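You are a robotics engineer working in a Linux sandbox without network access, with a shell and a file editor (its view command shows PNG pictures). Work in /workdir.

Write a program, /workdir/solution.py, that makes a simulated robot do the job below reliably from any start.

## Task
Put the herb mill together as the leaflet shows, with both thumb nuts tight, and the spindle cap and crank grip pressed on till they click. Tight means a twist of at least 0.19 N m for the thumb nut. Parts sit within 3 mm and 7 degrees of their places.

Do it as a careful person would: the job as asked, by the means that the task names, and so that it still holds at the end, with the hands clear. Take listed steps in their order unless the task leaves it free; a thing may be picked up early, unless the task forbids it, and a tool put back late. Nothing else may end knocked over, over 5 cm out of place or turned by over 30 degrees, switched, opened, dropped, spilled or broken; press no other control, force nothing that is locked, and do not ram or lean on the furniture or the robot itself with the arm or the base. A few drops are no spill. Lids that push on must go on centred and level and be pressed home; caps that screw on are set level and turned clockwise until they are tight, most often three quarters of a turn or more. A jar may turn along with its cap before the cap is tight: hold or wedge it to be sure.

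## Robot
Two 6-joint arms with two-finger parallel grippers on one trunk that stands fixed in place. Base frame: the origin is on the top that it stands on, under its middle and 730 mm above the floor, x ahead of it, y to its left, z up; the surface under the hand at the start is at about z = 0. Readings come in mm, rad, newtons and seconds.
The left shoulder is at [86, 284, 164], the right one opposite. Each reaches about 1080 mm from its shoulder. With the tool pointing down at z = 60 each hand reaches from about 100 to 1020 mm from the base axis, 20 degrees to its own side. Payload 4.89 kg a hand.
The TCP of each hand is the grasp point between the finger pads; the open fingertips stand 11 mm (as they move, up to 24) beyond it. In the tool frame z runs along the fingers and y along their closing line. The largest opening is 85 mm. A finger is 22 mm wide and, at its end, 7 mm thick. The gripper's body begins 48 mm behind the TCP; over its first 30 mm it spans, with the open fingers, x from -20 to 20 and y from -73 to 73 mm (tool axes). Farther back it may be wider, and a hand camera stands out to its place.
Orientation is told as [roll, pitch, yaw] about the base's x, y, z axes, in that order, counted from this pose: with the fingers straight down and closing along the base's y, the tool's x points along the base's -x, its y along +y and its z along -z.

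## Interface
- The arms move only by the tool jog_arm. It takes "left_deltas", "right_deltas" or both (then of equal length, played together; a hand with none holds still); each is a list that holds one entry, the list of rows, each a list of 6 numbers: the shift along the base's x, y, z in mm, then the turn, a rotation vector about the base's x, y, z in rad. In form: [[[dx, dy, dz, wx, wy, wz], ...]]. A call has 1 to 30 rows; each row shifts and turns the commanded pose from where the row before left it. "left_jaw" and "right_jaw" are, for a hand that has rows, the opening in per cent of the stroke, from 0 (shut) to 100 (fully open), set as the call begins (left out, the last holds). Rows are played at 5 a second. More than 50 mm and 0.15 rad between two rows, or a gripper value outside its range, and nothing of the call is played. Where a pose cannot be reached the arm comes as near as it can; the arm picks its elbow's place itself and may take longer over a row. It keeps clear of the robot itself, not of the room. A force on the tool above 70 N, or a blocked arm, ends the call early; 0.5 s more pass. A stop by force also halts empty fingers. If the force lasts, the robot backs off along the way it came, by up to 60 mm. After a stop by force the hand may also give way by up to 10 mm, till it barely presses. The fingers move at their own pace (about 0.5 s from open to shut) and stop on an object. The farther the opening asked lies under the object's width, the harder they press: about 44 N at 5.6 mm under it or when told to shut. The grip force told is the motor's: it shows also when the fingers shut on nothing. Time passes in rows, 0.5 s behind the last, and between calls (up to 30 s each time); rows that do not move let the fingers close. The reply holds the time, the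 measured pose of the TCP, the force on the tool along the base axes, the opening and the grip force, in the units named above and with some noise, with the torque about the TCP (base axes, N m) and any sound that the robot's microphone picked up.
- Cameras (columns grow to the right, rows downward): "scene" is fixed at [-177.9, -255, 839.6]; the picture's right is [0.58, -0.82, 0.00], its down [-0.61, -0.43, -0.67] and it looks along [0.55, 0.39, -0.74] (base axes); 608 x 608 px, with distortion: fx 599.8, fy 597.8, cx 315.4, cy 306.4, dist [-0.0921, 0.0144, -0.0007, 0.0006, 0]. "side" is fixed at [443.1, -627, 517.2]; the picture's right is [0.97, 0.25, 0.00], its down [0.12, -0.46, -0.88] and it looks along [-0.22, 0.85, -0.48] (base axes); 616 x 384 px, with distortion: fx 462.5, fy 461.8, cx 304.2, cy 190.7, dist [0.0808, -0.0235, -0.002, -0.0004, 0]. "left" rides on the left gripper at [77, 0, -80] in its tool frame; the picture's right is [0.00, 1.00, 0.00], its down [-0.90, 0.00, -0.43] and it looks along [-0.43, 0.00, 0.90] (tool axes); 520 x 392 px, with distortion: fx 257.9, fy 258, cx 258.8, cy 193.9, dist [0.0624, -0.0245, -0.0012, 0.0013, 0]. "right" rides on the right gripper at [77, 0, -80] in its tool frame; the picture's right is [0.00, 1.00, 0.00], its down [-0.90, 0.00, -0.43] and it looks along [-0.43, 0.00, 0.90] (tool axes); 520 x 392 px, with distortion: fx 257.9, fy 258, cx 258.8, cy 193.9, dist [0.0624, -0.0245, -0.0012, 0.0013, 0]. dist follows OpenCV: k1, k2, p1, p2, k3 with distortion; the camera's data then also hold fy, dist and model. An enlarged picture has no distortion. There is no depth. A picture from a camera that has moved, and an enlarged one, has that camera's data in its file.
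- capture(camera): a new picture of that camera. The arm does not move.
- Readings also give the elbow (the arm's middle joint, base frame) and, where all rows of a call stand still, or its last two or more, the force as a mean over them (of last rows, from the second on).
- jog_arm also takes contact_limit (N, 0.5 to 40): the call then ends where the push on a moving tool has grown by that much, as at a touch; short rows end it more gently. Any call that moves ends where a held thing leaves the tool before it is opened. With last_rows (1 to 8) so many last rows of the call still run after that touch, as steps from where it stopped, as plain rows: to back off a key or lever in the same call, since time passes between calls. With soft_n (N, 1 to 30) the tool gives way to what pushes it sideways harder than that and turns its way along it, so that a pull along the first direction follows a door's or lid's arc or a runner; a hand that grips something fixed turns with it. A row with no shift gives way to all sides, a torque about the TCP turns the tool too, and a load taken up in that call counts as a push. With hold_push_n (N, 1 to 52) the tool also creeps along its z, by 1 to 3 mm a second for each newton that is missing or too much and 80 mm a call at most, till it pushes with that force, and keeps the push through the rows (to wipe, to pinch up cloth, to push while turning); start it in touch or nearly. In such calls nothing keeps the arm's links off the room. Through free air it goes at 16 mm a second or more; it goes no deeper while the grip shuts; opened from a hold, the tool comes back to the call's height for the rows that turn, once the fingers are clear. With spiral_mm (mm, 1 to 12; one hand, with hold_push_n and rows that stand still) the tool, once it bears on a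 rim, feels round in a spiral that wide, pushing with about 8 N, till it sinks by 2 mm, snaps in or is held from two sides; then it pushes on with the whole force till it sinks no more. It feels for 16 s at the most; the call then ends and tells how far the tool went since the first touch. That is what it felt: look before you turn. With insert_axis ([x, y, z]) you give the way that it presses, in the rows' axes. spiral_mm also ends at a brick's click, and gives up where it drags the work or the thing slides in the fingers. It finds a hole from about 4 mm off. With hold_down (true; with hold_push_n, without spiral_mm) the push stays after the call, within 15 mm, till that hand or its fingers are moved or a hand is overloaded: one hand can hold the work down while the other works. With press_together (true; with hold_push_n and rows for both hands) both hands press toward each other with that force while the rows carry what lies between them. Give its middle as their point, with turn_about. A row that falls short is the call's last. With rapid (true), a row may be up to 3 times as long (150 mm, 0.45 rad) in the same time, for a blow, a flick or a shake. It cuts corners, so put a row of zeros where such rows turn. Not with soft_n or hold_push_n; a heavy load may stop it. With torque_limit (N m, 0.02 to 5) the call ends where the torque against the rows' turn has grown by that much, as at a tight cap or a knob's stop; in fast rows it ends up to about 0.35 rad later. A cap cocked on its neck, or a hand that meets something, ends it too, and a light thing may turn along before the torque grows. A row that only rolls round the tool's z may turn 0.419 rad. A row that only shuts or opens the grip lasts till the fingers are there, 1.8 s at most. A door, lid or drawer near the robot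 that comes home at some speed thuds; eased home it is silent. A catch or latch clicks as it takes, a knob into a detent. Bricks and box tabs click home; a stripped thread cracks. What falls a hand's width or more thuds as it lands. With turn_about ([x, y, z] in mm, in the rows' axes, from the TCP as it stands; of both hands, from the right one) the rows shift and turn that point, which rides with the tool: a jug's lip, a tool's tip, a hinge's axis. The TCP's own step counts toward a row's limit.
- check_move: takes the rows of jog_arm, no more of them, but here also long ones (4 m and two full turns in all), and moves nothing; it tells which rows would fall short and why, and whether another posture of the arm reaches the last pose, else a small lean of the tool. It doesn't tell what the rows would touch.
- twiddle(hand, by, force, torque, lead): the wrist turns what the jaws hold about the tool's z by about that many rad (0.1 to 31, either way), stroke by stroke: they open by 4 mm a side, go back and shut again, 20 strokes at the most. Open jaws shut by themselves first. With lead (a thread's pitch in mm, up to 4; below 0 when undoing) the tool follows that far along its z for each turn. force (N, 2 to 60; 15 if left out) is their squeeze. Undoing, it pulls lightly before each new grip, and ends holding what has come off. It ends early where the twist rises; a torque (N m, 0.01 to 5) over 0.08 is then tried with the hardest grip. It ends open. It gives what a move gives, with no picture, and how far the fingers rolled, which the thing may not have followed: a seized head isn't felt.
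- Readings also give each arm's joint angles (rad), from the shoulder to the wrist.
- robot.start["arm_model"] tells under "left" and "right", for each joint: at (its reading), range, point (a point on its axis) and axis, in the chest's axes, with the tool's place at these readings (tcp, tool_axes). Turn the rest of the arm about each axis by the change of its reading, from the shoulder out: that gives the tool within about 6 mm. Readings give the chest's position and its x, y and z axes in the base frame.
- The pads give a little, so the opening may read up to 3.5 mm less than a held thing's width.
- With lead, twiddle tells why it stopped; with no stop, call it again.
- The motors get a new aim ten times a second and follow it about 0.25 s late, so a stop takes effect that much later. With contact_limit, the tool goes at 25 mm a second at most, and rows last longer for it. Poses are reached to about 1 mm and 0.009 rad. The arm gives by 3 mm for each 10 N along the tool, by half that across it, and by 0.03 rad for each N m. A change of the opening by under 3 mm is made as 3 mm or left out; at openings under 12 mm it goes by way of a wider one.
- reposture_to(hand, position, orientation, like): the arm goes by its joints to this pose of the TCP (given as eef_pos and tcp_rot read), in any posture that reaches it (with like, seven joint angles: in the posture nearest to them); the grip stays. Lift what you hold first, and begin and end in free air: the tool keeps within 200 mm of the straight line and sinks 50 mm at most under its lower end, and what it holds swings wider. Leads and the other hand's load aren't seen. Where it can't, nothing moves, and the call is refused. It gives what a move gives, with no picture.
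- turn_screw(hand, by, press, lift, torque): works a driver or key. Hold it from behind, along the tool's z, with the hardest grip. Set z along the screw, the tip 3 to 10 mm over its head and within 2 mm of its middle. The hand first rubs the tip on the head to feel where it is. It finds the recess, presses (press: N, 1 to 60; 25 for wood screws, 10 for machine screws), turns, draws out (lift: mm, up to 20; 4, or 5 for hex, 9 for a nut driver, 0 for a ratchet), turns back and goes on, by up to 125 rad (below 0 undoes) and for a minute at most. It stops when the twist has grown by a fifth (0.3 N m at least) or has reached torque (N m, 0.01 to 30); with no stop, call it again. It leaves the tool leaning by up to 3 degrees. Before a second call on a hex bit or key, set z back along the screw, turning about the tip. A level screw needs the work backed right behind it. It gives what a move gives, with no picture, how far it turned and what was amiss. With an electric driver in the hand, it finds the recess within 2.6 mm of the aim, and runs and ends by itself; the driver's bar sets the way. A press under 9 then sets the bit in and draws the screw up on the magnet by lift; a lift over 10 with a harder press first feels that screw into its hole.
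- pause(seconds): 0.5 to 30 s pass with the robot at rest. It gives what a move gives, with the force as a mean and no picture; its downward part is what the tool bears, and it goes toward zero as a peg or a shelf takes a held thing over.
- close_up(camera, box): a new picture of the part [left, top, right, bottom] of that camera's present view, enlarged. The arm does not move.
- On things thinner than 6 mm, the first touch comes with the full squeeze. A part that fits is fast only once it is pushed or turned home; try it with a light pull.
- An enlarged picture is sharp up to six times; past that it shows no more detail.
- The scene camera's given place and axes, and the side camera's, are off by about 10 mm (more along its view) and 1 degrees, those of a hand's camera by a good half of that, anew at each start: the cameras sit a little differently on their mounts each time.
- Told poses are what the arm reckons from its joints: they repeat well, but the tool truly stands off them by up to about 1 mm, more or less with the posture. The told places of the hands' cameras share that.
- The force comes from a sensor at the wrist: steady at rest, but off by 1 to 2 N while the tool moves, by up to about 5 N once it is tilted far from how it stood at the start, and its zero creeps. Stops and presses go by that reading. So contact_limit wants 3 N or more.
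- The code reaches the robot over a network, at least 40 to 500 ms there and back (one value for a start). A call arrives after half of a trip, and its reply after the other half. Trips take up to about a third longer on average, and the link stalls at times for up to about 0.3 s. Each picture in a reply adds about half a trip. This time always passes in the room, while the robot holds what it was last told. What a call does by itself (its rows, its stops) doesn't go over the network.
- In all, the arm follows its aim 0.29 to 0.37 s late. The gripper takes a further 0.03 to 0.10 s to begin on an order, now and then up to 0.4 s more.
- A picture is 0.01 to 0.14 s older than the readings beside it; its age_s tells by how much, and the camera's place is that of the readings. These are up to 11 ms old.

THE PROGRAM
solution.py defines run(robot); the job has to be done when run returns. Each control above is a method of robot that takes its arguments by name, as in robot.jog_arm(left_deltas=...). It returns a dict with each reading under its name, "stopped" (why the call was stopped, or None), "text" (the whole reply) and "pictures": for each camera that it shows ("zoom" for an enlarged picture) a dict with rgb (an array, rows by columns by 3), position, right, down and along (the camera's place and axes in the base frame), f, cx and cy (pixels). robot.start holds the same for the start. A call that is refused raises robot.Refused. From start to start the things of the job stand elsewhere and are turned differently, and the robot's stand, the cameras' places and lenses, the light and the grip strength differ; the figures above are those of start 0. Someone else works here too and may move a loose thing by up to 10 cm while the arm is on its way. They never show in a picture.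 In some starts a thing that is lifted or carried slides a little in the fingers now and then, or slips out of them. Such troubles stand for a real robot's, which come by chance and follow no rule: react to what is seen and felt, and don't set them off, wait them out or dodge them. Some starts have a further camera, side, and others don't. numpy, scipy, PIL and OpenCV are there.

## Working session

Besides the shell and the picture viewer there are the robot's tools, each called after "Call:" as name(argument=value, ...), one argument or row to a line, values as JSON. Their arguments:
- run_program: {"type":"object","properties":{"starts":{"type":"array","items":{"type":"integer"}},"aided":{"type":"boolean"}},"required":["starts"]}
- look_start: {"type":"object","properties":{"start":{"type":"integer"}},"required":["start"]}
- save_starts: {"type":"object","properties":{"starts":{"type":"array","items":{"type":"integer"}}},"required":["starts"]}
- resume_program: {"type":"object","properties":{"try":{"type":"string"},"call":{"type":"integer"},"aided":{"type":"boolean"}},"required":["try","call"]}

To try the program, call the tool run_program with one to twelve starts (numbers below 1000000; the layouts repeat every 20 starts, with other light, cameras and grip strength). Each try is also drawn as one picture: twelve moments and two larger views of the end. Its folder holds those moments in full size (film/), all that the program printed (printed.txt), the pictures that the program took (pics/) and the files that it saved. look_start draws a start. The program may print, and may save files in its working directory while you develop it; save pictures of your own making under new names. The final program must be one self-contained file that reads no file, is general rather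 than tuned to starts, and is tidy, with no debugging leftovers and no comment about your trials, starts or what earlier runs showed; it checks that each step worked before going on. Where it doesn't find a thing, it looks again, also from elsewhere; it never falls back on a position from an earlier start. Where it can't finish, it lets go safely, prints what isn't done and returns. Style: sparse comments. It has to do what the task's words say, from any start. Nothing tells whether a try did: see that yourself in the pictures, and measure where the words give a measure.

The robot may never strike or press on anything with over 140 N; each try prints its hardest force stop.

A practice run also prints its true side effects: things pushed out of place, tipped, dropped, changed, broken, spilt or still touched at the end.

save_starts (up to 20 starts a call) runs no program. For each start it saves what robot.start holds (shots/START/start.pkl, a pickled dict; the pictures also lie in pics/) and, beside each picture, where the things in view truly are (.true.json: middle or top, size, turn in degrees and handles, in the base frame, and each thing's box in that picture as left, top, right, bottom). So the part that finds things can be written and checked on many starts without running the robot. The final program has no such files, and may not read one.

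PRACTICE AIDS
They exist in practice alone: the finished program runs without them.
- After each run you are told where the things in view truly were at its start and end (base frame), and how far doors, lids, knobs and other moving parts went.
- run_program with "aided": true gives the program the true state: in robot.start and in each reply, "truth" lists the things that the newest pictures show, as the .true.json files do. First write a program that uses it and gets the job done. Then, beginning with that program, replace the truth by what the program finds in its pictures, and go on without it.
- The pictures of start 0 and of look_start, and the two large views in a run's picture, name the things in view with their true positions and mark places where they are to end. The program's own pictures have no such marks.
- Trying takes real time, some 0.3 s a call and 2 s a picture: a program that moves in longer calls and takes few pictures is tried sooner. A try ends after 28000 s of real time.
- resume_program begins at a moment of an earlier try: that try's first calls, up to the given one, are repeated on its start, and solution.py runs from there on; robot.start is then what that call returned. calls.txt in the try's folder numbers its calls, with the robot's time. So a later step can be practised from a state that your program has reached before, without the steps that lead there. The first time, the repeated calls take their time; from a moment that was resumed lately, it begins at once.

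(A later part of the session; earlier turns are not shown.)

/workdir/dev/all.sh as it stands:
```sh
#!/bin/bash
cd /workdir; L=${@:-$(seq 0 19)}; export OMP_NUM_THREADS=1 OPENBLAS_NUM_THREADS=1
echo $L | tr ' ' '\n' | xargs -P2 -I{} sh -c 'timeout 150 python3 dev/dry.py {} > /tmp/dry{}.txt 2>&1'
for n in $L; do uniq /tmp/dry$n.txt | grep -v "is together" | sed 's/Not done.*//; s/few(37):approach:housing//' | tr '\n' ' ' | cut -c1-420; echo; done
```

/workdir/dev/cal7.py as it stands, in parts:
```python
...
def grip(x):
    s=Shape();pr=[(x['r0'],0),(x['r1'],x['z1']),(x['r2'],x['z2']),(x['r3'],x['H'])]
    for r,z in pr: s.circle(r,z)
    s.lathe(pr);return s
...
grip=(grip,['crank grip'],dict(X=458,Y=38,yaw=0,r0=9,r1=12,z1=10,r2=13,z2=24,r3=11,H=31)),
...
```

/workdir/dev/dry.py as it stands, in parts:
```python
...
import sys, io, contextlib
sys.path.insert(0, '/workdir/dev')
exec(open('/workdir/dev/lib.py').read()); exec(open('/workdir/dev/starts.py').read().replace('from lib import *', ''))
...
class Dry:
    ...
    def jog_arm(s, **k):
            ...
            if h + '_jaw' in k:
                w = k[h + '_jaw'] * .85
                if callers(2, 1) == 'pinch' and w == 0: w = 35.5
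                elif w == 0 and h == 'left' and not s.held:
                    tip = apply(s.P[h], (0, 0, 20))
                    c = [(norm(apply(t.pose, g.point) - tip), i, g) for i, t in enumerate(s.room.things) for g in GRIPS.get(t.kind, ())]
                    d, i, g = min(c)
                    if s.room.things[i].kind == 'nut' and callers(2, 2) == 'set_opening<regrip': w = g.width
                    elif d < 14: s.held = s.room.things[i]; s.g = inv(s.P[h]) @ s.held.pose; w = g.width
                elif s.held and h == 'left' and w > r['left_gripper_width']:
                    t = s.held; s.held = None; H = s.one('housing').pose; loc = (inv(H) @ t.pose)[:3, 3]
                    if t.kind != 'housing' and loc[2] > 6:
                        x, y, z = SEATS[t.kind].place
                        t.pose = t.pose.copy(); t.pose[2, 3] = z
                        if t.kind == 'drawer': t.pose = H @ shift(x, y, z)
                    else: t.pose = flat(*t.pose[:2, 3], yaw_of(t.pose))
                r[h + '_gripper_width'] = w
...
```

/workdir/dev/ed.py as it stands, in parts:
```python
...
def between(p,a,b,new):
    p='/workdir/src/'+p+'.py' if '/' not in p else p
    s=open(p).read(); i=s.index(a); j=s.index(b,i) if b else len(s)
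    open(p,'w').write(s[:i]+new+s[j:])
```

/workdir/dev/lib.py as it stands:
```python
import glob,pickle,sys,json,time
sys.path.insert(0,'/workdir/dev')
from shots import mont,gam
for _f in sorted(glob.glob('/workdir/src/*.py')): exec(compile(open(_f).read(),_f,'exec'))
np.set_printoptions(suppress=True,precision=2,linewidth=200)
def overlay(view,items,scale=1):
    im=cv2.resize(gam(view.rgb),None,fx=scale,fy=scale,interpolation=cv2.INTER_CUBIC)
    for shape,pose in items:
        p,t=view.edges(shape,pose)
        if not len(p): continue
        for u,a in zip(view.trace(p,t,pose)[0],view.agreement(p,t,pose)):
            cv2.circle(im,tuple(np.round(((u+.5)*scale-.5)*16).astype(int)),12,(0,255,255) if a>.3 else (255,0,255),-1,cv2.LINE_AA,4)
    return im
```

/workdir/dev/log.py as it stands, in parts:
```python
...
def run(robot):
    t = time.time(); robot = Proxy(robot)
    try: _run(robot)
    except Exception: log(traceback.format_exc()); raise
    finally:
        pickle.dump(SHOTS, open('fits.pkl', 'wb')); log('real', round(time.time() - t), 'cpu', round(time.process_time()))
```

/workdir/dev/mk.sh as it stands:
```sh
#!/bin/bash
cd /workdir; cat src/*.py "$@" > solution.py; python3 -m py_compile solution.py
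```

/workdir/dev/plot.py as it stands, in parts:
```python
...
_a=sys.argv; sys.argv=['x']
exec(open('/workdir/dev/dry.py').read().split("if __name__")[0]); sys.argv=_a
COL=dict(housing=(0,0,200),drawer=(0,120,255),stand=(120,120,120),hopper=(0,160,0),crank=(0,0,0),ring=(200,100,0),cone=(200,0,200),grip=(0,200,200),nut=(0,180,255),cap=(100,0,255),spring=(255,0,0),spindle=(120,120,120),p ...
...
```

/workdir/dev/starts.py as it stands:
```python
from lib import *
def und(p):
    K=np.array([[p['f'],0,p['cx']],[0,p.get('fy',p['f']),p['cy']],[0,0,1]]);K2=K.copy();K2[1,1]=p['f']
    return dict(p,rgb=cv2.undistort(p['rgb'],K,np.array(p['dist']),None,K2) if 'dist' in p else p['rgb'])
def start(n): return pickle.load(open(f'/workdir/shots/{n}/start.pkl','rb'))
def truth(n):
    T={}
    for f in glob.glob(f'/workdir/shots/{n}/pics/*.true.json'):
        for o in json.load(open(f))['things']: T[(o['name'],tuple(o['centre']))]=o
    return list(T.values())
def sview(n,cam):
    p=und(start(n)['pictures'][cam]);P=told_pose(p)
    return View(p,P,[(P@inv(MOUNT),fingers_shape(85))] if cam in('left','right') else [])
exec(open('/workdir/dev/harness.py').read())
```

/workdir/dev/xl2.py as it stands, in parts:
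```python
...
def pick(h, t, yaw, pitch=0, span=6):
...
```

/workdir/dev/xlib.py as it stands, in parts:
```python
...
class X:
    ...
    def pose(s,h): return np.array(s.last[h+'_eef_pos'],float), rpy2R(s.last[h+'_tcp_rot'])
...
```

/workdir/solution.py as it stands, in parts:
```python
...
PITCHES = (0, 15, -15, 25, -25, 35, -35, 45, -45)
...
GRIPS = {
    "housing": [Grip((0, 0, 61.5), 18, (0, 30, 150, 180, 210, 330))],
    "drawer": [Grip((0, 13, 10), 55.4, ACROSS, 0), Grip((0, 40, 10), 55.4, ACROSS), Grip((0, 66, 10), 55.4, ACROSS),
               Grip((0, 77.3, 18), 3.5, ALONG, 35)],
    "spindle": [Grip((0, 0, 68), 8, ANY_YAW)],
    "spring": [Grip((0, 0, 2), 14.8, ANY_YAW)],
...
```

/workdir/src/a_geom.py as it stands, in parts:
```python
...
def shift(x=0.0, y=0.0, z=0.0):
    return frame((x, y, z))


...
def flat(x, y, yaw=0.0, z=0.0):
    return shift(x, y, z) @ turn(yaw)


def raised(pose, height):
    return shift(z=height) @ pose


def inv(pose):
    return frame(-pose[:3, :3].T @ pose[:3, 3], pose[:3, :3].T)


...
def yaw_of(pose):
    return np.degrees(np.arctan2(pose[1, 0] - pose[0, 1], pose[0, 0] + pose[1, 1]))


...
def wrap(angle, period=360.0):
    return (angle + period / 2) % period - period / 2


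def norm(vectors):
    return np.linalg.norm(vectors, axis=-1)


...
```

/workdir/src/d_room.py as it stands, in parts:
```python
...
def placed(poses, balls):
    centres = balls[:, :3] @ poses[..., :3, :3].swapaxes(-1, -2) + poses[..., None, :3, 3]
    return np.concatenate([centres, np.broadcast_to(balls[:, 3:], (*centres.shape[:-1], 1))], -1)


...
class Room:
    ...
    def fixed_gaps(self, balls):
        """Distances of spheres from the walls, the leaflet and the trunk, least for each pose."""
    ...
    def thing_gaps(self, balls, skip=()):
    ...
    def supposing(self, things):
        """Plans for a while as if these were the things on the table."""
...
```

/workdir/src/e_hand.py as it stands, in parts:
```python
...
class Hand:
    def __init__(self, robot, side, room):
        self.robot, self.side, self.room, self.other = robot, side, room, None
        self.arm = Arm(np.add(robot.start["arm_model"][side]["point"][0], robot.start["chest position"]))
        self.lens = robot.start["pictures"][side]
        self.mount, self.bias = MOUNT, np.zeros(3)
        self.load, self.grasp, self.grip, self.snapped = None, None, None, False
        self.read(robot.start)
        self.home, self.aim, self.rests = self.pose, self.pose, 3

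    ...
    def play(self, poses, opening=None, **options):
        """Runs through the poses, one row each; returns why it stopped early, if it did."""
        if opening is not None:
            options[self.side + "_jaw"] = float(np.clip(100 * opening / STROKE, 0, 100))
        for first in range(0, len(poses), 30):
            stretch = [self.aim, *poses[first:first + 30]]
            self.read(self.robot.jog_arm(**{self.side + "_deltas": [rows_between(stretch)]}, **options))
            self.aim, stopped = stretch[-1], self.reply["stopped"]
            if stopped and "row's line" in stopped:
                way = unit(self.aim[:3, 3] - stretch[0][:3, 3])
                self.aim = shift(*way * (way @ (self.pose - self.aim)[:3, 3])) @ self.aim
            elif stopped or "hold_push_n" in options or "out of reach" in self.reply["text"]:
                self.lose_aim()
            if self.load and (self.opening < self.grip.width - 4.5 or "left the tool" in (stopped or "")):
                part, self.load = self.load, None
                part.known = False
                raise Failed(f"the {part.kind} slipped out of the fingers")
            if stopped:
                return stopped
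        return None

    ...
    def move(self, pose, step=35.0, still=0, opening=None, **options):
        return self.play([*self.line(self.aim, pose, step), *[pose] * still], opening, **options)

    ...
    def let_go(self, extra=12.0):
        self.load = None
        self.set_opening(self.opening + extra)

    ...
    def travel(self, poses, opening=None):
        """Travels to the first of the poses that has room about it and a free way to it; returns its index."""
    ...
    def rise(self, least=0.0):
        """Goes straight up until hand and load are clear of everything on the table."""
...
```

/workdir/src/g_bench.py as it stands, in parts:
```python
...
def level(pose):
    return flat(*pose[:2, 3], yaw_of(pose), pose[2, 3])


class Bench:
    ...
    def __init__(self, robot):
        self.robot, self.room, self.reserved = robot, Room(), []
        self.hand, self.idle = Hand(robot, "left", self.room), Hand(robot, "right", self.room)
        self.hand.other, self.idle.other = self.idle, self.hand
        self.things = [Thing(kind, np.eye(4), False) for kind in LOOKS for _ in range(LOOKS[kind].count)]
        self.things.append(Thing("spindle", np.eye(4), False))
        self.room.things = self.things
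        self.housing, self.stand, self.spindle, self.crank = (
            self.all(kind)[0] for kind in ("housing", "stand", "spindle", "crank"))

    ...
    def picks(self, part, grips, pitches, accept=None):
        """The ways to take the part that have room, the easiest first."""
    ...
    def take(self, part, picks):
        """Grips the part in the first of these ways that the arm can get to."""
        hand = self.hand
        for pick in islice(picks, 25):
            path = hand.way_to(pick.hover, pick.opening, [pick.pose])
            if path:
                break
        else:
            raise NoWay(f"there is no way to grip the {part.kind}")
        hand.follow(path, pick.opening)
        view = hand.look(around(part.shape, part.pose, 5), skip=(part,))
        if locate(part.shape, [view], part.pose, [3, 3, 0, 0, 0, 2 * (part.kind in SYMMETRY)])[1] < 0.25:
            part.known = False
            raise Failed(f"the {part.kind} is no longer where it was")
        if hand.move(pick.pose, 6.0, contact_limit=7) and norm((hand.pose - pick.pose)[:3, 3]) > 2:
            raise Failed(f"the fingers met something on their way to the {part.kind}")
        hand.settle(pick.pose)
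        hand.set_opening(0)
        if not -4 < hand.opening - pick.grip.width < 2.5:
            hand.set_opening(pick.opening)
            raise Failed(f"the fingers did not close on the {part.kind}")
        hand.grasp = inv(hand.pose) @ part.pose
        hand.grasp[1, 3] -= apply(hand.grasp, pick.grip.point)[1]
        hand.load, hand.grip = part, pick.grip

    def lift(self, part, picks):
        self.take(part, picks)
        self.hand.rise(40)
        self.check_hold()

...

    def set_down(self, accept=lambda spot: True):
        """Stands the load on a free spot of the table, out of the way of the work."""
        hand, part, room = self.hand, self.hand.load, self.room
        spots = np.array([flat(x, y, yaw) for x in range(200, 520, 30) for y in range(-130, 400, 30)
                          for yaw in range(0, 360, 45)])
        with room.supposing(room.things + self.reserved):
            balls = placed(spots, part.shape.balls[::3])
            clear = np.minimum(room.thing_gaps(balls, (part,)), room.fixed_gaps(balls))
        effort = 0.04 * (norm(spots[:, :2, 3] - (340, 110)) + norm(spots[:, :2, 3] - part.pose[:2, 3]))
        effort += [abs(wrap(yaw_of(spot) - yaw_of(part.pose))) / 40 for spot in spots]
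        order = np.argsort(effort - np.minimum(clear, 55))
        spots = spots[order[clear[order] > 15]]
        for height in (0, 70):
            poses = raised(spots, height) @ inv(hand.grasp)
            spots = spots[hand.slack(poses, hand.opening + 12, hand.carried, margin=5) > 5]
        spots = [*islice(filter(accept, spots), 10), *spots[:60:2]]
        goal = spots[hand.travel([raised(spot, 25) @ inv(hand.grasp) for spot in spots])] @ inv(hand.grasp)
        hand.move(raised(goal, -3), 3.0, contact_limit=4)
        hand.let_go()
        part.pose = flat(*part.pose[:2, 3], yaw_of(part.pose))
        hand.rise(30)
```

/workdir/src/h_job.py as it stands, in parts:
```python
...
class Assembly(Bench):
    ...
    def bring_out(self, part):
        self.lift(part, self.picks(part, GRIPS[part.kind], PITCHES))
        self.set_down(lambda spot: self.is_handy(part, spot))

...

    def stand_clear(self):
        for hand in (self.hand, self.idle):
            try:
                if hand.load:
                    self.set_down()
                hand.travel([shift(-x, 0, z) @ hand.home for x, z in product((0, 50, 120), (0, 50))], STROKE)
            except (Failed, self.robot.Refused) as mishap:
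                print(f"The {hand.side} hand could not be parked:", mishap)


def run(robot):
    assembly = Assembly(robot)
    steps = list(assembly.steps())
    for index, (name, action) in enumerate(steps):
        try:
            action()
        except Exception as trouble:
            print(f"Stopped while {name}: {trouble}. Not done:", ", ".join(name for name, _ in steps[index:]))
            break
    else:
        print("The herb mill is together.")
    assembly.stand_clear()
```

```bash
cd /workdir; python3 - <<'E'
import sys; sys.path.insert(0,'/workdir/dev'); from ed import *
between('g_bench','    def set_down(self',None,'''    def spots(self, part, grasp, opening):
        """Free places of the table, out of the way of the work, where the hand can let go of the part; best first."""
        room = self.room
        spots = np.array([flat(x, y, yaw) for x in range(170, 550, 30) for y in range(-160, 430, 30)
                          for yaw in range(0, 360, 45)])
        with room.supposing(room.things + self.reserved):
            balls = placed(spots, part.shape.balls[::3])
            clear = np.minimum(room.thing_gaps(balls, (part,)), room.fixed_gaps(balls))
        effort = 0.04 * (norm(spots[:, :2, 3] - (340, 110)) + norm(spots[:, :2, 3] - part.pose[:2, 3]))
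        effort += [abs(wrap(yaw_of(spot) - yaw_of(part.pose))) / 40 for spot in spots]
        order = np.argsort(effort - np.minimum(clear, 55))
        order = order[clear[order] > 15]
        for first in range(0, len(order), 100):
            batch = spots[order[first:first + 100]]
            slack = [self.hand.slack(raised(batch, height) @ inv(grasp), opening + 12, (part, grasp), margin=7)
                     for height in (0, 70)]
            yield from batch[np.min(slack, 0) > 3]

    def set_down(self, accept=lambda spot: True):
        """Stands the load on a free spot, if need be on the one that it came from."""
        hand, part = self.hand, self.hand.load
        spots = list(self.spots(part, hand.grasp, hand.opening))
        spots = [*islice(filter(accept, spots), 10), *spots[:56:2], *self.vacated]
        goal = spots[hand.travel([raised(spot, 25) @ inv(hand.grasp) for spot in spots])] @ inv(hand.grasp)
        hand.move(raised(goal, -3), 3.0, contact_limit=4)
        hand.let_go()
        part.pose = flat(*part.pose[:2, 3], yaw_of(part.pose))
        hand.rise(30)
''')
sub('g_bench',('self.robot, self.room, self.reserved = robot, Room(), []','self.robot, self.room, self.reserved, self.vacated = robot, Room(), [], []'),
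('''        if not -4 < hand.opening - pick.grip.width < 2.5:''','''        if not max(pick.grip.width - 4, 1) < hand.opening < pick.grip.width + 2.5:'''),
('''        hand.load, hand.grip = part, pick.grip
''','''        hand.load, hand.grip, self.vacated = part, pick.grip, [part.pose] * (part.pose[2, 3] < 1)
'''))
sub('h_job',('''        self.lift(part, self.picks(part, GRIPS[part.kind], PITCHES))
''','''        def leads_out(pick):
            return next(self.spots(part, inv(pick.pose) @ part.pose, pick.grip.width), None) is not None

        self.lift(part, self.picks(part, GRIPS[part.kind], PITCHES, leads_out))
'''))
between('h_job','    def stand_clear','def run(robot)','''    def stand_clear(self):
        hand = self.hand
        try:
            if hand.load:
                self.set_down()
            hand.rise()
            hand.travel([shift(0, y, z) @ hand.aim for y in (0, -100, 100) for z in (120, 60)])
        except (Failed, self.robot.Refused) as mishap:
            print("The hand could not be drawn back any further:", mishap)


''')
sub('e_hand',('self.home, self.aim, self.rests = self.pose, self.pose, 3','self.aim, self.rests = self.pose, 3'),
('''self.opening < self.grip.width - 4.5 or''','''self.opening < max(self.grip.width - 4.5, 1) or'''))
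sub('/workdir/dev/dry.py',('elif d < 14:','elif d < 18:'))
E
grep -n "home" src/*; dev/all.sh 3 18 107
```

```text
--- 3 Stopped while making room: can't multiply sequence by non-int of type 'numpy.bool'.     clock 45 calls 22 cpu 3 site[ 84. 140.   0.] 

--- 18 Stopped while making room: can't multiply sequence by non-int of type 'numpy.bool'.     clock 45 calls 22 cpu 1 site[ 4. 11.  0.] 

--- 107 Stopped while making room: can't multiply sequence by non-int of type 'numpy.bool'.     clock 43 calls 22 cpu 2 site[  -2. -109.    0.] 
```

```bash
cd /workdir; python3 - <<'E'
import sys; sys.path.insert(0,'/workdir/dev'); from ed import *
between('g_bench','    def set_down(self',None,'''    def set_down(self, accept=lambda spot: True):
        """Stands the load on a free spot, or else where it came from."""
        hand, part = self.hand, self.hand.load
        spots = [] if part is self.spindle else list(self.spots(part, hand.grasp, hand.opening))
        spots = [*islice(filter(accept, spots), 10), *spots[:56:2], self.vacated]
        spot = spots[hand.travel([raised(spot, 32) @ inv(hand.grasp) for spot in spots])]
        hand.move(raised(spot, -3) @ inv(hand.grasp), 3.0, contact_limit=4)
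        hand.let_go()
        part.pose = flat(*part.pose[:2, 3], yaw_of(part.pose), spot[2, 3])
        hand.rise(30)
''')
sub('g_bench',('= robot, Room(), [], []','= robot, Room(), [], None'),
('''[part.pose] * (part.pose[2, 3] < 1)''','''level(part.pose)'''))
E
dev/all.sh
```

```text
--- 0 The nut took a twist of 0.30 N m.    clock 564 calls 258 cpu 16 site[-18.  51.   0.] out:ring>260,230 out:nut>350,-70 pitch:cone:25 out:cone>200,200 PINCH lean90 head-50 

--- 1 The nut took a twist of 0.30 N m.    clock 567 calls 256 cpu 13 pitch:ring:35 out:ring>260,200 pitch:drawer:15 out:drawer>290,320 pitch:cone:8 out:cone>470,350 pitch:grip:15 out:grip>440,-40 PINCH lean90 head60 

--- 2 The nut took a twist of 0.30 N m.    clock 580 calls 267 cpu 15 site[  5. -43.   0.] out:drawer>350,350 out:cone>290,-100 pitch:cap:25 out:cap>230,-160 pitch:spring:25 out:spring>440,350 pitch:housing:8 PINCH lean90 head-90 

--- 3 The nut took a twist of 0.30 N m.    clock 575 calls 258 cpu 16 site[ 84. 140.   0.] pitch:drawer:35 out:drawer>470,-160 pitch:nut:25 out:nut>200,-70 pitch:cone:55 out:cone>170,-160 pitch:housing:15 PINCH lean90 head30 

--- 4 The nut took a twist of 0.30 N m.    clock 689 calls 301 cpu 26 site[-60.  36.   0.] out:crank>170,50 pitch:drawer:35 out:drawer>200,140 out:nut>230,-40 pitch:cone:25 out:cone>170,-100 out:cap>500,-70 pitch:spring:15 out:spring>290,-10 pitch:grip:8 out:grip>170,-10 PINCH lean84 head-40 

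--- 5 The nut took a twist of 0.30 N m.    clock 502 calls 232 cpu 11 pitch:drawer:25 out:drawer>320,380 pitch:nut:8 out:nut>230,170 PINCH lean90 head0 

--- 6 The nut took a twist of 0.30 N m.    clock 504 calls 233 cpu 11 pitch:ring:15 out:ring>170,170 out:cone>170,80 PINCH lean90 head0 

--- 7 The nut took a twist of 0.30 N m.    clock 528 calls 250 cpu 15 pitch:ring:25 out:ring>320,260 pitch:drawer:25 out:drawer>170,80 pitch:cone:45 out:cone>440,200 pitch:spring:15 out:spring>320,350 PINCH lean90 head-0 

--- 8 The nut took a twist of 0.30 N m.    clock 529 calls 250 cpu 13 pitch:ring:15 out:ring>440,290 pitch:drawer:15 out:drawer>260,230 out:nut>260,110 out:cone>230,20 PINCH lean90 head-30 

--- 9 The nut took a twist of 0.30 N m.    clock 509 calls 240 cpu 13 pitch:ring:25 out:ring>470,350 pitch:drawer:25 out:drawer>230,-40 pitch:spring:15 out:spring>170,80 PINCH lean90 head80 

--- 10 The nut took a twist of 0.30 N m.    clock 497 calls 243 cpu 14 pitch:drawer:25 out:drawer>470,350 pitch:nut:15 out:nut>290,260 pitch:cone:25 out:cone>200,80 NOPINCH 

--- 11 The nut took a twist of 0.30 N m.    clock 583 calls 270 cpu 17 pitch:ring:15 out:ring>380,350 out:crank>200,50 pitch:drawer:15 out:drawer>260,260 out:cap>320,-70 pitch:spring:25 out:spring>170,-100 pitch:grip:25 out:grip>230,-160 PINCH lean90 head-70 

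--- 12 The nut took a twist of 0.30 N m.    clock 510 calls 241 cpu 14 pitch:ring:25 out:ring>320,260 pitch:drawer:35 out:drawer>320,380 pitch:spring:25 out:spring>500,350 PINCH lean90 head0 

--- 13 The nut took a twist of 0.30 N m.    clock 588 calls 267 cpu 20 site[-144.   90.    0.] pitch:ring:35 out:ring>320,200 pitch:drawer:35 out:drawer>440,170 pitch:cone:35 out:cone>290,290 out:spring>290,-130 pitch:housing:25 PINCH lean90 head-110 

--- 14 The nut took a twist of 0.30 N m.    clock 564 calls 254 cpu 13 out:hopper>380,-100 pitch:drawer:35 out:drawer>350,230 pitch:cone:25 out:cone>200,50 pitch:spring:8 out:spring>260,-10 PINCH lean90 head-110 

--- 15 The nut took a twist of 0.30 N m.    clock 496 calls 232 cpu 10 pitch:ring:8 out:ring>260,200 out:spring>350,170 PINCH lean90 head90 

--- 16 The nut took a twist of 0.30 N m.    clock 510 calls 235 cpu 11 pitch:ring:8 out:ring>290,320 pitch:crank:8 out:crank>290,-70 PINCH lean90 head0 

--- 17 The nut took a twist of 0.30 N m.    clock 548 calls 252 cpu 14 pitch:drawer:8 out:drawer>380,410 pitch:nut:8 out:nut>290,20 pitch:cone:35 out:cone>380,20 pitch:spring:8 out:spring>320,320 PINCH lean90 head0 

--- 18 The nut took a twist of 0.30 N m.    clock 621 calls 278 cpu 19 site[ 4. 11.  0.] out:ring>350,200 pitch:drawer:8 out:drawer>320,410 out:nut>290,-40 out:cone>470,110 pitch:spring:8 out:spring>260,110 pitch:spindle:8 PINCH lean90 head-40 

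--- 19 The nut took a twist of 0.30 N m.    clock 501 calls 231 cpu 11 out:ring>410,290 out:cone>350,80 PINCH lean90 head-10 
```

```bash
cd /workdir; dev/mk.sh dev/log.py
```

```text
(no output)
```

Call:
run_program(
  starts=[43,31,58,73,24,30,27,34,42,25,26,28],
  aided=true,
)

```text
start 43: the program ran to its end; ended at 1583 s after 1614 calls; force stops 0; side effects: none; picture: runs/032_start43/film.png
truly, at the start (base frame, mm): mill housing middle [223.0, 192.0, 52.0], turned -113.0 degrees; catch drawer middle [218.0, 417.0, 19.0], turned -151.0 degrees; spindle middle [375.0, 211.0, 59.0], turned -59.0 degrees; burr spring middle [134.0, 64.0, 6.0], turned 173.0 degrees; cone burr middle [54.0, 283.0, 10.0], turned -97.0 degrees; ring burr middle [372.0, 321.0, 15.0], turned 95.0 degrees; hopper middle [352.0, -139.0, 21.0], turned -86.0 degrees; crank middle [271.0, -71.0, 10.0], turned 64.0 degrees; thumb nut middle [201.0, 7.0, 11.0], turned 23.0 degrees; thumb nut middle [78.0, 82.0, 11.0], turned 19.0 degrees; spindle cap middle [252.0, -146.0, 8.0], turned -156.0 degrees; crank grip middle [131.0, -117.0, 16.0], turned 121.0 degrees; leaflet middle [534.0, 115.0, 133.0], turned -90.0 degrees; spindle stand middle [375.0, 211.0, 15.0], turned -59.0 degrees; cornflower tea packet middle [360.0, -272.0, 10.0], turned -90.0 degrees
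truly, at the end (base frame, mm): mill housing middle [223.0, 192.0, 52.0], turned -113.0 degrees; catch drawer middle [470.0, -186.0, 19.0], turned 180.0 degrees; spindle middle [375.0, 211.0, 59.0], turned -59.0 degrees; burr spring middle [134.0, 64.0, 6.0], turned 173.0 degrees; cone burr middle [54.0, 283.0, 10.0], turned -97.0 degrees; ring burr middle [372.0, 321.0, 15.0], turned 95.0 degrees; hopper middle [352.0, -139.0, 21.0], turned -86.0 degrees; crank middle [271.0, -71.0, 10.0], turned 64.0 degrees; thumb nut middle [201.0, 7.0, 11.0], turned 23.0 degrees; thumb nut middle [146.0, 30.0, 13.0], turned 166.0 degrees; spindle cap middle [252.0, -146.0, 8.0], turned -156.0 degrees; crank grip middle [131.0, -117.0, 16.0], turned 121.0 degrees; leaflet middle [580.0, -540.0, 148.0], turned -90.0 degrees; cream mailer left lid wing middle [397.0, -437.0, 2.0], turned to 0.0 degrees (shut 90.0, open 0.0); cream mailer lid middle [396.0, -540.0, 2.0], turned to -0.0 degrees (shut 90.0, open 0.0); cream mailer left back ear middle [311.0, -425.0, 2.0], turned to 0.0 degrees (shut 90.0, open 0.0)
truly, parts that move: cream mailer left lid wing turns from 90 (shut) to 0 (open) degrees: 0 at the start, 0 to 0 on the way, 0 at the end; cream mailer lid turns from 90 (shut) to 0 (open) degrees: -0 at the start, -0 to -0 on the way, -0 at the end; cream mailer left inner wall turns from 90 (shut) to 0 (open) degrees: 0 at the start, 0 to 0 on the way, 0 at the end; cream mailer left back ear turns from 90 (shut) to 0 (open) degrees: 0 at the start, 0 to 0 on the way, 0 at the end
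Trying again: the nut slipped out of the fingers
Trying again: the nut is nowhere to be seen
Trying again: the nut is nowhere to be seen
Trying again: the nut is nowhere to be seen
Trying again: the nut is nowhere to be seen
Trying again: the nut is nowhere to be seen
Trying again: the nut is nowhere to be seen
Trying again: the nut is nowhere to be seen
Stopped while making room: the nut is nowhere to be seen. Not done: making room, fitting the drawer, fitting the spindle, fitting the spring, fitting the cone, fitting the ring, fitting the hopper, fitting the nut, fitting the nut, fitting the crank, fitting the grip, fitting the cap

start 31: the program ran to its end; ended at 1294 s after 797 calls; force stops 0; side effects: none; picture: runs/032_start31/film.png
truly, at the start (base frame, mm): mill housing middle [350.0, 109.0, 52.0], turned -16.0 degrees; catch drawer middle [193.0, 387.0, 19.0], turned -92.0 degrees; spindle middle [411.0, 244.0, 59.0], turned -80.0 degrees; burr spring middle [155.0, 222.0, 6.0], turned -103.0 degrees; cone burr middle [228.0, -48.0, 10.0], turned 125.0 degrees; ring burr middle [371.0, 401.0, 15.0], turned -153.0 degrees; hopper middle [373.0, -174.0, 21.0], turned 22.0 degrees; crank middle [179.0, 70.0, 10.0], turned -174.0 degrees; thumb nut middle [389.0, -35.0, 11.0], turned 150.0 degrees; thumb nut middle [475.0, -44.0, 11.0], turned 87.0 degrees; spindle cap middle [337.0, -22.0, 8.0], turned 115.0 degrees; crank grip middle [94.0, -53.0, 16.0], turned 128.0 degrees; spindle stand middle [411.0, 244.0, 15.0], turned -80.0 degrees; leaflet middle [681.0, -540.0, 148.0], turned -90.0 degrees; cornflower tea packet middle [460.0, -272.0, 10.0], turned -90.0 degrees; leaflet middle [610.0, 98.0, 133.0], turned -89.0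 degrees
truly, at the end (base frame, mm): mill housing middle [350.0, 109.0, 52.0], turned -16.0 degrees; catch drawer middle [349.0, 104.0, 29.0], turned -16.0 degrees; spindle middle [354.0, 121.0, 103.0], turned -108.0 degrees; cone burr middle [354.0, 120.0, 88.0], turned 111.0 degrees; ring burr middle [354.0, 121.0, 75.0], turned -152.0 degrees; hopper middle [354.0, 121.0, 111.0], turned -17.0 degrees; crank middle [387.0, 109.0, 143.0], turned -18.0 degrees; thumb nut middle [294.0, 139.0, 105.0], turned 123.0 degrees; thumb nut middle [413.0, 103.0, 105.0], turned 45.0 degrees; spindle cap middle [355.0, 120.0, 156.0], turned 114.0 degrees; crank grip middle [422.0, 98.0, 152.0], turned 128.0 degrees; cream mailer left back ear middle [411.0, -425.0, 2.0], turned to 0.0 degrees (shut 90.0, open 0.0); cream mailer back wall middle [413.0, -540.0, 2.0], turned to -0.0 degrees (shut 90.0, open 0.0); cream mailer middle [327.0, -540.0, 2.0], turned -90.0 degrees; cream mailer left outer wall middle [327.0, -417.0, 2.0], turned to -0.0 degrees (shut 90.0, open 0.0); cream mailer left wall top middle [327.0, -385.0, 2.0], turned to 0.0 degrees (shut 90.0, open 0.0)
truly, parts that move: cream mailer left back ear turns from 90 (shut) to 0 (open) degrees: 0 at the start, 0 to 0 on the way, 0 at the end; cream mailer back wall turns from 90 (shut) to 0 (open) degrees: -0 at the start, -0 to -0 on the way, -0 at the end; cream mailer left outer wall turns from 90 (shut) to 0 (open) degrees: -0 at the start, -0 to -0 on the way, -0 at the end; cream mailer left inner wall turns from 90 (shut) to 0 (open) degrees: 0 at the start, 0 to 0 on the way, 0 at the end; cream mailer left wall top turns from 90 (shut) to 0 (open) degrees: 0 at the start, 0 to 0 on the way, 0 at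 the end
Trying again: the drawer has shifted in the fingers
Trying again: the drawer has shifted in the fingers
Trying again: the drawer slipped out of the fingers
The nut took a twist of 0.27 N m.
The nut took a twist of 0.23 N m.
The herb mill is together.

start 58: the program ran to its end; ended at 2326 s after 1575 calls; force stops 2, the hardest at 84 N; side effects: mailer leaflet was pushed out of place; picture: runs/032_start58/film.png
truly, at the start (base frame, mm): mill housing middle [191.0, 237.0, 52.0], turned 20.0 degrees; catch drawer middle [280.0, 432.0, 19.0], turned -89.0 degrees; spindle middle [416.0, 350.0, 59.0], turned -74.0 degrees; burr spring middle [452.0, 523.0, 6.0], turned -65.0 degrees; cone burr middle [310.0, 562.0, 10.0], turned 158.0 degrees; ring burr middle [369.0, 226.0, 15.0], turned 108.0 degrees; hopper middle [156.0, 21.0, 21.0], turned -31.0 degrees; crank middle [310.0, 70.0, 10.0], turned -140.0 degrees; thumb nut middle [413.0, 14.0, 11.0], turned -95.0 degrees; thumb nut middle [179.0, 117.0, 11.0], turned -177.0 degrees; spindle cap middle [439.0, 189.0, 8.0], turned 113.0 degrees; crank grip middle [408.0, 62.0, 16.0], turned -34.0 degrees; leaflet middle [633.0, 201.0, 133.0], turned -91.0 degrees; spindle stand middle [416.0, 350.0, 15.0], turned -74.0 degrees; cornflower tea packet middle [460.0, -172.0, 10.0], turned -90.0 degrees; marigold tea packet middle [360.0, -172.0, 10.0], turned -90.0 degrees
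truly, at the end (base frame, mm): mill housing middle [193.0, 248.0, 52.0], turned 23.0 degrees; catch drawer middle [195.0, 243.0, 29.0], turned 23.0 degrees; spindle middle [189.0, 260.0, 103.0], turned -65.0 degrees; burr spring middle [189.0, 259.0, 72.0], turned -57.0 degrees; cone burr middle [189.0, 260.0, 88.0], turned -175.0 degrees; ring burr middle [189.0, 260.0, 75.0], turned -78.0 degrees; hopper middle [189.0, 260.0, 111.0], turned 23.0 degrees; crank middle [221.0, 275.0, 143.0], turned 25.0 degrees; thumb nut middle [131.0, 235.0, 105.0], turned -174.0 degrees; thumb nut middle [245.0, 284.0, 105.0], turned -162.0 degrees; spindle cap middle [356.0, 157.0, 10.0], turned 137.0 degrees; crank grip middle [254.0, 290.0, 153.0], turned -40.0 degrees; cream mailer back wall middle [412.0, -440.0, 2.0], turned to -0.0 degrees (shut 90.0, open 0.0); cream mailer middle [327.0, -440.0, 2.0], turned -90.0 degrees; cream mailer right back ear middle [411.0, -555.0, 2.0], turned to 0.0 degrees (shut 90.0, open 0.0); cream mailer right outer wall middle [327.0, -563.0, 2.0], turned to -0.0 degrees (shut 90.0, open 0.0)
truly, parts that move: cream mailer lid turns from 90 (shut) to 0 (open) degrees: -0 at the start, -0 to -0 on the way, -0 at the end; cream mailer left back ear turns from 90 (shut) to 0 (open) degrees: 0 at the start, 0 to 0 on the way, 0 at the end; cream mailer left outer wall turns from 90 (shut) to 0 (open) degrees: -0 at the start, -0 to -0 on the way, -0 at the end; cream mailer left lid wing turns from 90 (shut) to 0 (open) degrees: 0 at the start, 0 to 0 on the way, 0 at the end; cream mailer left inner wall turns from 90 (shut) to 0 (open) degrees: 0 at the start, 0 to 0 on the way, 0 at the end; cream mailer back wall turns from 90 (shut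) to 0 (open) degrees: -0 at the start, -0 to -0 on the way, -0 at the end; cream mailer left wall top turns from 90 (shut) to 0 (open) degrees: 0 at the start, 0 to 0 on the way, 0 at the end; cream mailer front wall turns from 90 (shut) to 0 (open) degrees: 0 at the start, 0 to 0 on the way, 0 at the end
Trying again: the drawer did not go into its opening
Trying again: the drawer slipped out of the fingers
Trying again: the spring did not go on
Trying again: the spring did not go on
The nut took a twist of 0.31 N m.
Trying again: the nut did not come tight
Trying again: the fingers did not close on the nut
Trying again: the fingers did not close on the nut
The nut took a twist of 0.30 N m.
Trying again: the crank slipped out of the fingers
Trying again: the left hand did not get through
Trying again: the cap slipped out of the fingers
Trying again: the cap is nowhere to be seen
Trying again: the cap is nowhere to be seen
Trying again: the left hand did not get through
Trying again: the left hand did not get through
Trying again: the left hand did not get through
Stopped while fitting the cap: the left hand did not get through. Not done: fitting the cap

start 73: the program ran to its end; ended at 1127 s after 742 calls; force stops 0; side effects: none; picture: runs/032_start73/film.png
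truly, at the start (base frame, mm): mill housing middle [142.0, 128.0, 52.0], turned 167.0 degrees; catch drawer middle [186.0, 268.0, 19.0], turned 94.0 degrees; spindle middle [381.0, 314.0, 59.0], turned -71.0 degrees; burr spring middle [318.0, -26.0, 6.0], turned 132.0 degrees; cone burr middle [285.0, 456.0, 10.0], turned -45.0 degrees; ring burr middle [212.0, 425.0, 15.0], turned 138.0 degrees; hopper middle [478.0, -152.0, 21.0], turned -92.0 degrees; crank middle [407.0, 77.0, 10.0], turned -135.0 degrees; thumb nut middle [385.0, -138.0, 11.0], turned 74.0 degrees; thumb nut middle [404.0, -13.0, 11.0], turned -16.0 degrees; spindle cap middle [233.0, -172.0, 8.0], turned 3.0 degrees; crank grip middle [458.0, -27.0, 16.0], turned -130.0 degrees; cornflower tea packet middle [460.0, -272.0, 10.0], turned -90.0 degrees; marigold tea packet middle [360.0, -272.0, 10.0], turned -90.0 degrees; leaflet middle [631.0, 109.0, 133.0], turned -90.0 degrees; cream mailer left lid wing middle [497.0, -437.0, 2.0], turned to 0.0 degrees (shut 90.0, open 0.0)
truly, at the end (base frame, mm): mill housing middle [263.0, -1.0, 52.0], turned 152.0 degrees; catch drawer middle [266.0, 4.0, 29.0], turned 152.0 degrees; spindle middle [257.0, -12.0, 103.0], turned -28.0 degrees; burr spring middle [257.0, -12.0, 72.0], turned 132.0 degrees; cone burr middle [258.0, -12.0, 88.0], turned -51.0 degrees; ring burr middle [257.0, -12.0, 75.0], turned 140.0 degrees; hopper middle [258.0, -12.0, 111.0], turned -28.0 degrees; crank middle [227.0, 5.0, 144.0], turned 152.0 degrees; thumb nut middle [313.0, -41.0, 105.0], turned 53.0 degrees; thumb nut middle [203.0, 17.0, 105.0], turned -40.0 degrees; spindle cap middle [257.0, -11.0, 156.0], turned 17.0 degrees; crank grip middle [194.0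, 22.0, 153.0], turned -127.0 degrees; cream mailer left back ear middle [411.0, -425.0, 2.0], turned to 0.0 degrees (shut 90.0, open 0.0); cream mailer back wall middle [412.0, -540.0, 2.0], turned to -0.0 degrees (shut 90.0, open 0.0); cream mailer middle [327.0, -540.0, 2.0], turned -90.0 degrees; cream mailer left outer wall middle [327.0, -418.0, 2.0], turned to -0.0 degrees (shut 90.0, open 0.0)
truly, parts that move: cream mailer left lid wing turns from 90 (shut) to 0 (open) degrees: 0 at the start, 0 to 0 on the way, 0 at the end; cream mailer left back ear turns from 90 (shut) to 0 (open) degrees: 0 at the start, 0 to 0 on the way, 0 at the end; cream mailer back wall turns from 90 (shut) to 0 (open) degrees: -0 at the start, -0 to -0 on the way, -0 at the end; cream mailer left outer wall turns from 90 (shut) to 0 (open) degrees: -0 at the start, -0 to -0 on the way, -0 at the end; cream mailer left inner wall turns from 90 (shut) to 0 (open) degrees: 0 at the start, 0 to 0 on the way, 0 at the end; cream mailer left wall top turns from 90 (shut) to 0 (open) degrees: 0 at the start, 0 to 0 on the way, 0 at the end
Trying again: it did not check out
Trying again: it did not check out
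Trying again: the drawer is no longer where it was
The nut took a twist of 0.18 N m.
The nut took a twist of 0.23 N m.
The herb mill is together.

start 24: the program ran to its end; ended at 1233 s after 749 calls; force stops 0; side effects: none; picture: runs/032_start24/film.png
truly, at the start (base frame, mm): mill housing middle [370.0, 254.0, 52.0], turned 90.0 degrees; catch drawer middle [194.0, 344.0, 19.0], turned 171.0 degrees; spindle middle [376.0, 433.0, 59.0], turned -110.0 degrees; burr spring middle [275.0, 370.0, 6.0], turned -177.0 degrees; cone burr middle [199.0, 536.0, 10.0], turned -130.0 degrees; ring burr middle [452.0, 550.0, 15.0], turned -79.0 degrees; hopper middle [370.0, -7.0, 21.0], turned -96.0 degrees; crank middle [31.0, 114.0, 10.0], turned 31.0 degrees; thumb nut middle [235.0, 217.0, 11.0], turned 178.0 degrees; thumb nut middle [480.0, 14.0, 11.0], turned -175.0 degrees; spindle cap middle [320.0, 138.0, 8.0], turned -114.0 degrees; crank grip middle [76.0, 192.0, 16.0], turned -105.0 degrees; spindle stand middle [376.0, 433.0, 15.0], turned -110.0 degrees; cornflower tea packet middle [410.0, -122.0, 10.0], turned -90.0 degrees; leaflet middle [577.0, 288.0, 133.0], turned -88.0 degrees; marigold tea packet middle [310.0, -122.0, 10.0], turned -90.0 degrees
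truly, at the end (base frame, mm): mill housing middle [344.0, 189.0, 52.0], turned 91.0 degrees; catch drawer middle [349.0, 189.0, 29.0], turned 91.0 degrees; spindle middle [332.0, 189.0, 103.0], turned -85.0 degrees; burr spring middle [332.0, 189.0, 72.0], turned -48.0 degrees; cone burr middle [332.0, 189.0, 88.0], turned 158.0 degrees; ring burr middle [331.0, 189.0, 75.0], turned -76.0 degrees; hopper middle [332.0, 189.0, 111.0], turned -89.0 degrees; crank middle [329.0, 224.0, 144.0], turned 95.0 degrees; thumb nut middle [333.0, 127.0, 105.0], turned 166.0 degrees; thumb nut middle [330.0, 251.0, 105.0], turned 112.0 degrees; spindle cap middle [332.0, 190.0, 156.0], turned -112.0 degrees; crank grip middle [326.0, 260.0, 153.0], turned -103.0 degrees; cream mailer right back ear middle [361.0, -505.0, 2.0], turned to 0.0 degrees (shut 90.0, open 0.0); cream mailer right lid wing middle [447.0, -493.0, 2.0], turned to 0.0 degrees (shut 90.0, open 0.0); cream mailer back wall middle [363.0, -390.0, 2.0], turned to -0.0 degrees (shut 90.0, open 0.0); cream mailer lid middle [446.0, -390.0, 2.0], turned to -0.0 degrees (shut 90.0, open 0.0)
truly, parts that move: cream mailer right back ear turns from 90 (shut) to 0 (open) degrees: 0 at the start, 0 to 0 on the way, 0 at the end; cream mailer right lid wing turns from 90 (shut) to 0 (open) degrees: 0 at the start, 0 to 0 on the way, 0 at the end; cream mailer back wall turns from 90 (shut) to 0 (open) degrees: -0 at the start, -0 to -0 on the way, -0 at the end; cream mailer lid turns from 90 (shut) to 0 (open) degrees: -0 at the start, -0 to -0 on the way, -0 at the end; cream mailer left inner wall turns from 90 (shut) to 0 (open) degrees: 0 at the start, 0 to 0 on the way, 0 at the end; cream mailer left lid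 wing turns from 90 (shut) to 0 (open) degrees: 0 at the start, 0 to 0 on the way, 0 at the end; cream mailer left back ear turns from 90 (shut) to 0 (open) degrees: 0 at the start, 0 to 0 on the way, 0 at the end; cream mailer tuck flap turns from 90 (shut) to 0 (open) degrees: -0 at the start, -0 to -0 on the way, -0 at the end
The nut took a twist of 0.27 N m.
The nut took a twist of 0.24 N m.
The herb mill is together.

start 30: the program ran to its end; ended at 1059 s after 628 calls; force stops 0; side effects: none; picture: runs/032_start30/film.png
truly, at the start (base frame, mm): mill housing middle [362.0, 98.0, 52.0], turned 82.0 degrees; catch drawer middle [436.0, 427.0, 19.0], turned -107.0 degrees; spindle middle [403.0, 243.0, 59.0], turned -68.0 degrees; burr spring middle [252.0, 142.0, 6.0], turned -131.0 degrees; cone burr middle [190.0, 286.0, 10.0], turned -23.0 degrees; ring burr middle [371.0, 332.0, 15.0], turned -55.0 degrees; hopper middle [418.0, -115.0, 21.0], turned 91.0 degrees; crank middle [298.0, -144.0, 10.0], turned 91.0 degrees; thumb nut middle [208.0, 203.0, 11.0], turned -121.0 degrees; thumb nut middle [237.0, -177.0, 11.0], turned -121.0 degrees; spindle cap middle [506.0, -200.0, 8.0], turned -157.0 degrees; crank grip middle [195.0, -4.0, 16.0], turned 139.0 degrees; cornflower tea packet middle [460.0, -272.0, 10.0], turned -90.0 degrees; spindle stand middle [403.0, 243.0, 15.0], turned -68.0 degrees; leaflet middle [630.0, 46.0, 133.0], turned -89.0 degrees; marigold tea packet middle [360.0, -272.0, 10.0], turned -90.0 degrees
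truly, at the end (base frame, mm): mill housing middle [360.0, 99.0, 52.0], turned 82.0 degrees; catch drawer middle [366.0, 97.0, 29.0], turned 82.0 degrees; spindle middle [348.0, 101.0, 103.0], turned -98.0 degrees; burr spring middle [348.0, 100.0, 72.0], turned -133.0 degrees; cone burr middle [348.0, 100.0, 88.0], turned -57.0 degrees; ring burr middle [349.0, 101.0, 75.0], turned -48.0 degrees; hopper middle [348.0, 100.0, 111.0], turned 82.0 degrees; crank middle [353.0, 135.0, 144.0], turned 82.0 degrees; thumb nut middle [356.0, 162.0, 105.0], turned -110.0 degrees; thumb nut middle [340.0, 39.0, 105.0], turned -108.0 degrees; spindle cap middle [348.0, 101.0, 156.0], turned -150.0 degrees; crank grip middle [358.0, 171.0, 153.0], turned 140.0 degrees; cream mailer left back ear middle [411.0, -425.0, 2.0], turned to 0.0 degrees (shut 90.0, open 0.0); cream mailer back wall middle [412.0, -540.0, 2.0], turned to -0.0 degrees (shut 90.0, open 0.0); cream mailer middle [327.0, -540.0, 2.0], turned -90.0 degrees; cream mailer left outer wall middle [327.0, -418.0, 2.0], turned to -0.0 degrees (shut 90.0, open 0.0)
truly, parts that move: cream mailer left back ear turns from 90 (shut) to 0 (open) degrees: 0 at the start, 0 to 0 on the way, 0 at the end; cream mailer back wall turns from 90 (shut) to 0 (open) degrees: -0 at the start, -0 to -0 on the way, -0 at the end; cream mailer left outer wall turns from 90 (shut) to 0 (open) degrees: -0 at the start, -0 to -0 on the way, -0 at the end; cream mailer left inner wall turns from 90 (shut) to 0 (open) degrees: 0 at the start, 0 to 0 on the way, 0 at the end; cream mailer left wall top turns from 90 (shut) to 0 (open) degrees: 0 at the start, 0 to 0 on the way, 0 at the end; cream mailer left lid wing turns from 90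 (shut) to 0 (open) degrees: 0 at the start, 0 to 0 on the way, 0 at the end
The nut took a twist of 0.26 N m.
The nut took a twist of 0.28 N m.
The herb mill is together.

start 27: the program ran to its end; ended at 1918 s after 1607 calls; force stops 0; side effects: none; picture: runs/032_start27/film.png
truly, at the start (base frame, mm): mill housing middle [340.0, 87.0, 52.0], turned -97.0 degrees; catch drawer middle [174.0, 140.0, 19.0], turned -30.0 degrees; spindle middle [435.0, 302.0, 59.0], turned -89.0 degrees; burr spring middle [280.0, 371.0, 6.0], turned 118.0 degrees; cone burr middle [91.0, 281.0, 10.0], turned -80.0 degrees; ring burr middle [401.0, 421.0, 15.0], turned -35.0 degrees; hopper middle [440.0, -138.0, 21.0], turned 76.0 degrees; crank middle [266.0, -85.0, 10.0], turned 55.0 degrees; thumb nut middle [351.0, -87.0, 11.0], turned -117.0 degrees; thumb nut middle [259.0, -174.0, 11.0], turned 51.0 degrees; spindle cap middle [169.0, -24.0, 8.0], turned 33.0 degrees; crank grip middle [341.0, -139.0, 16.0], turned 83.0 degrees; spindle stand middle [435.0, 302.0, 15.0], turned -89.0 degrees; leaflet middle [631.0, 146.0, 133.0], turned -89.0 degrees; cornflower tea packet middle [460.0, -272.0, 10.0], turned -90.0 degrees; marigold tea packet middle [360.0, -272.0, 10.0], turned -90.0 degrees
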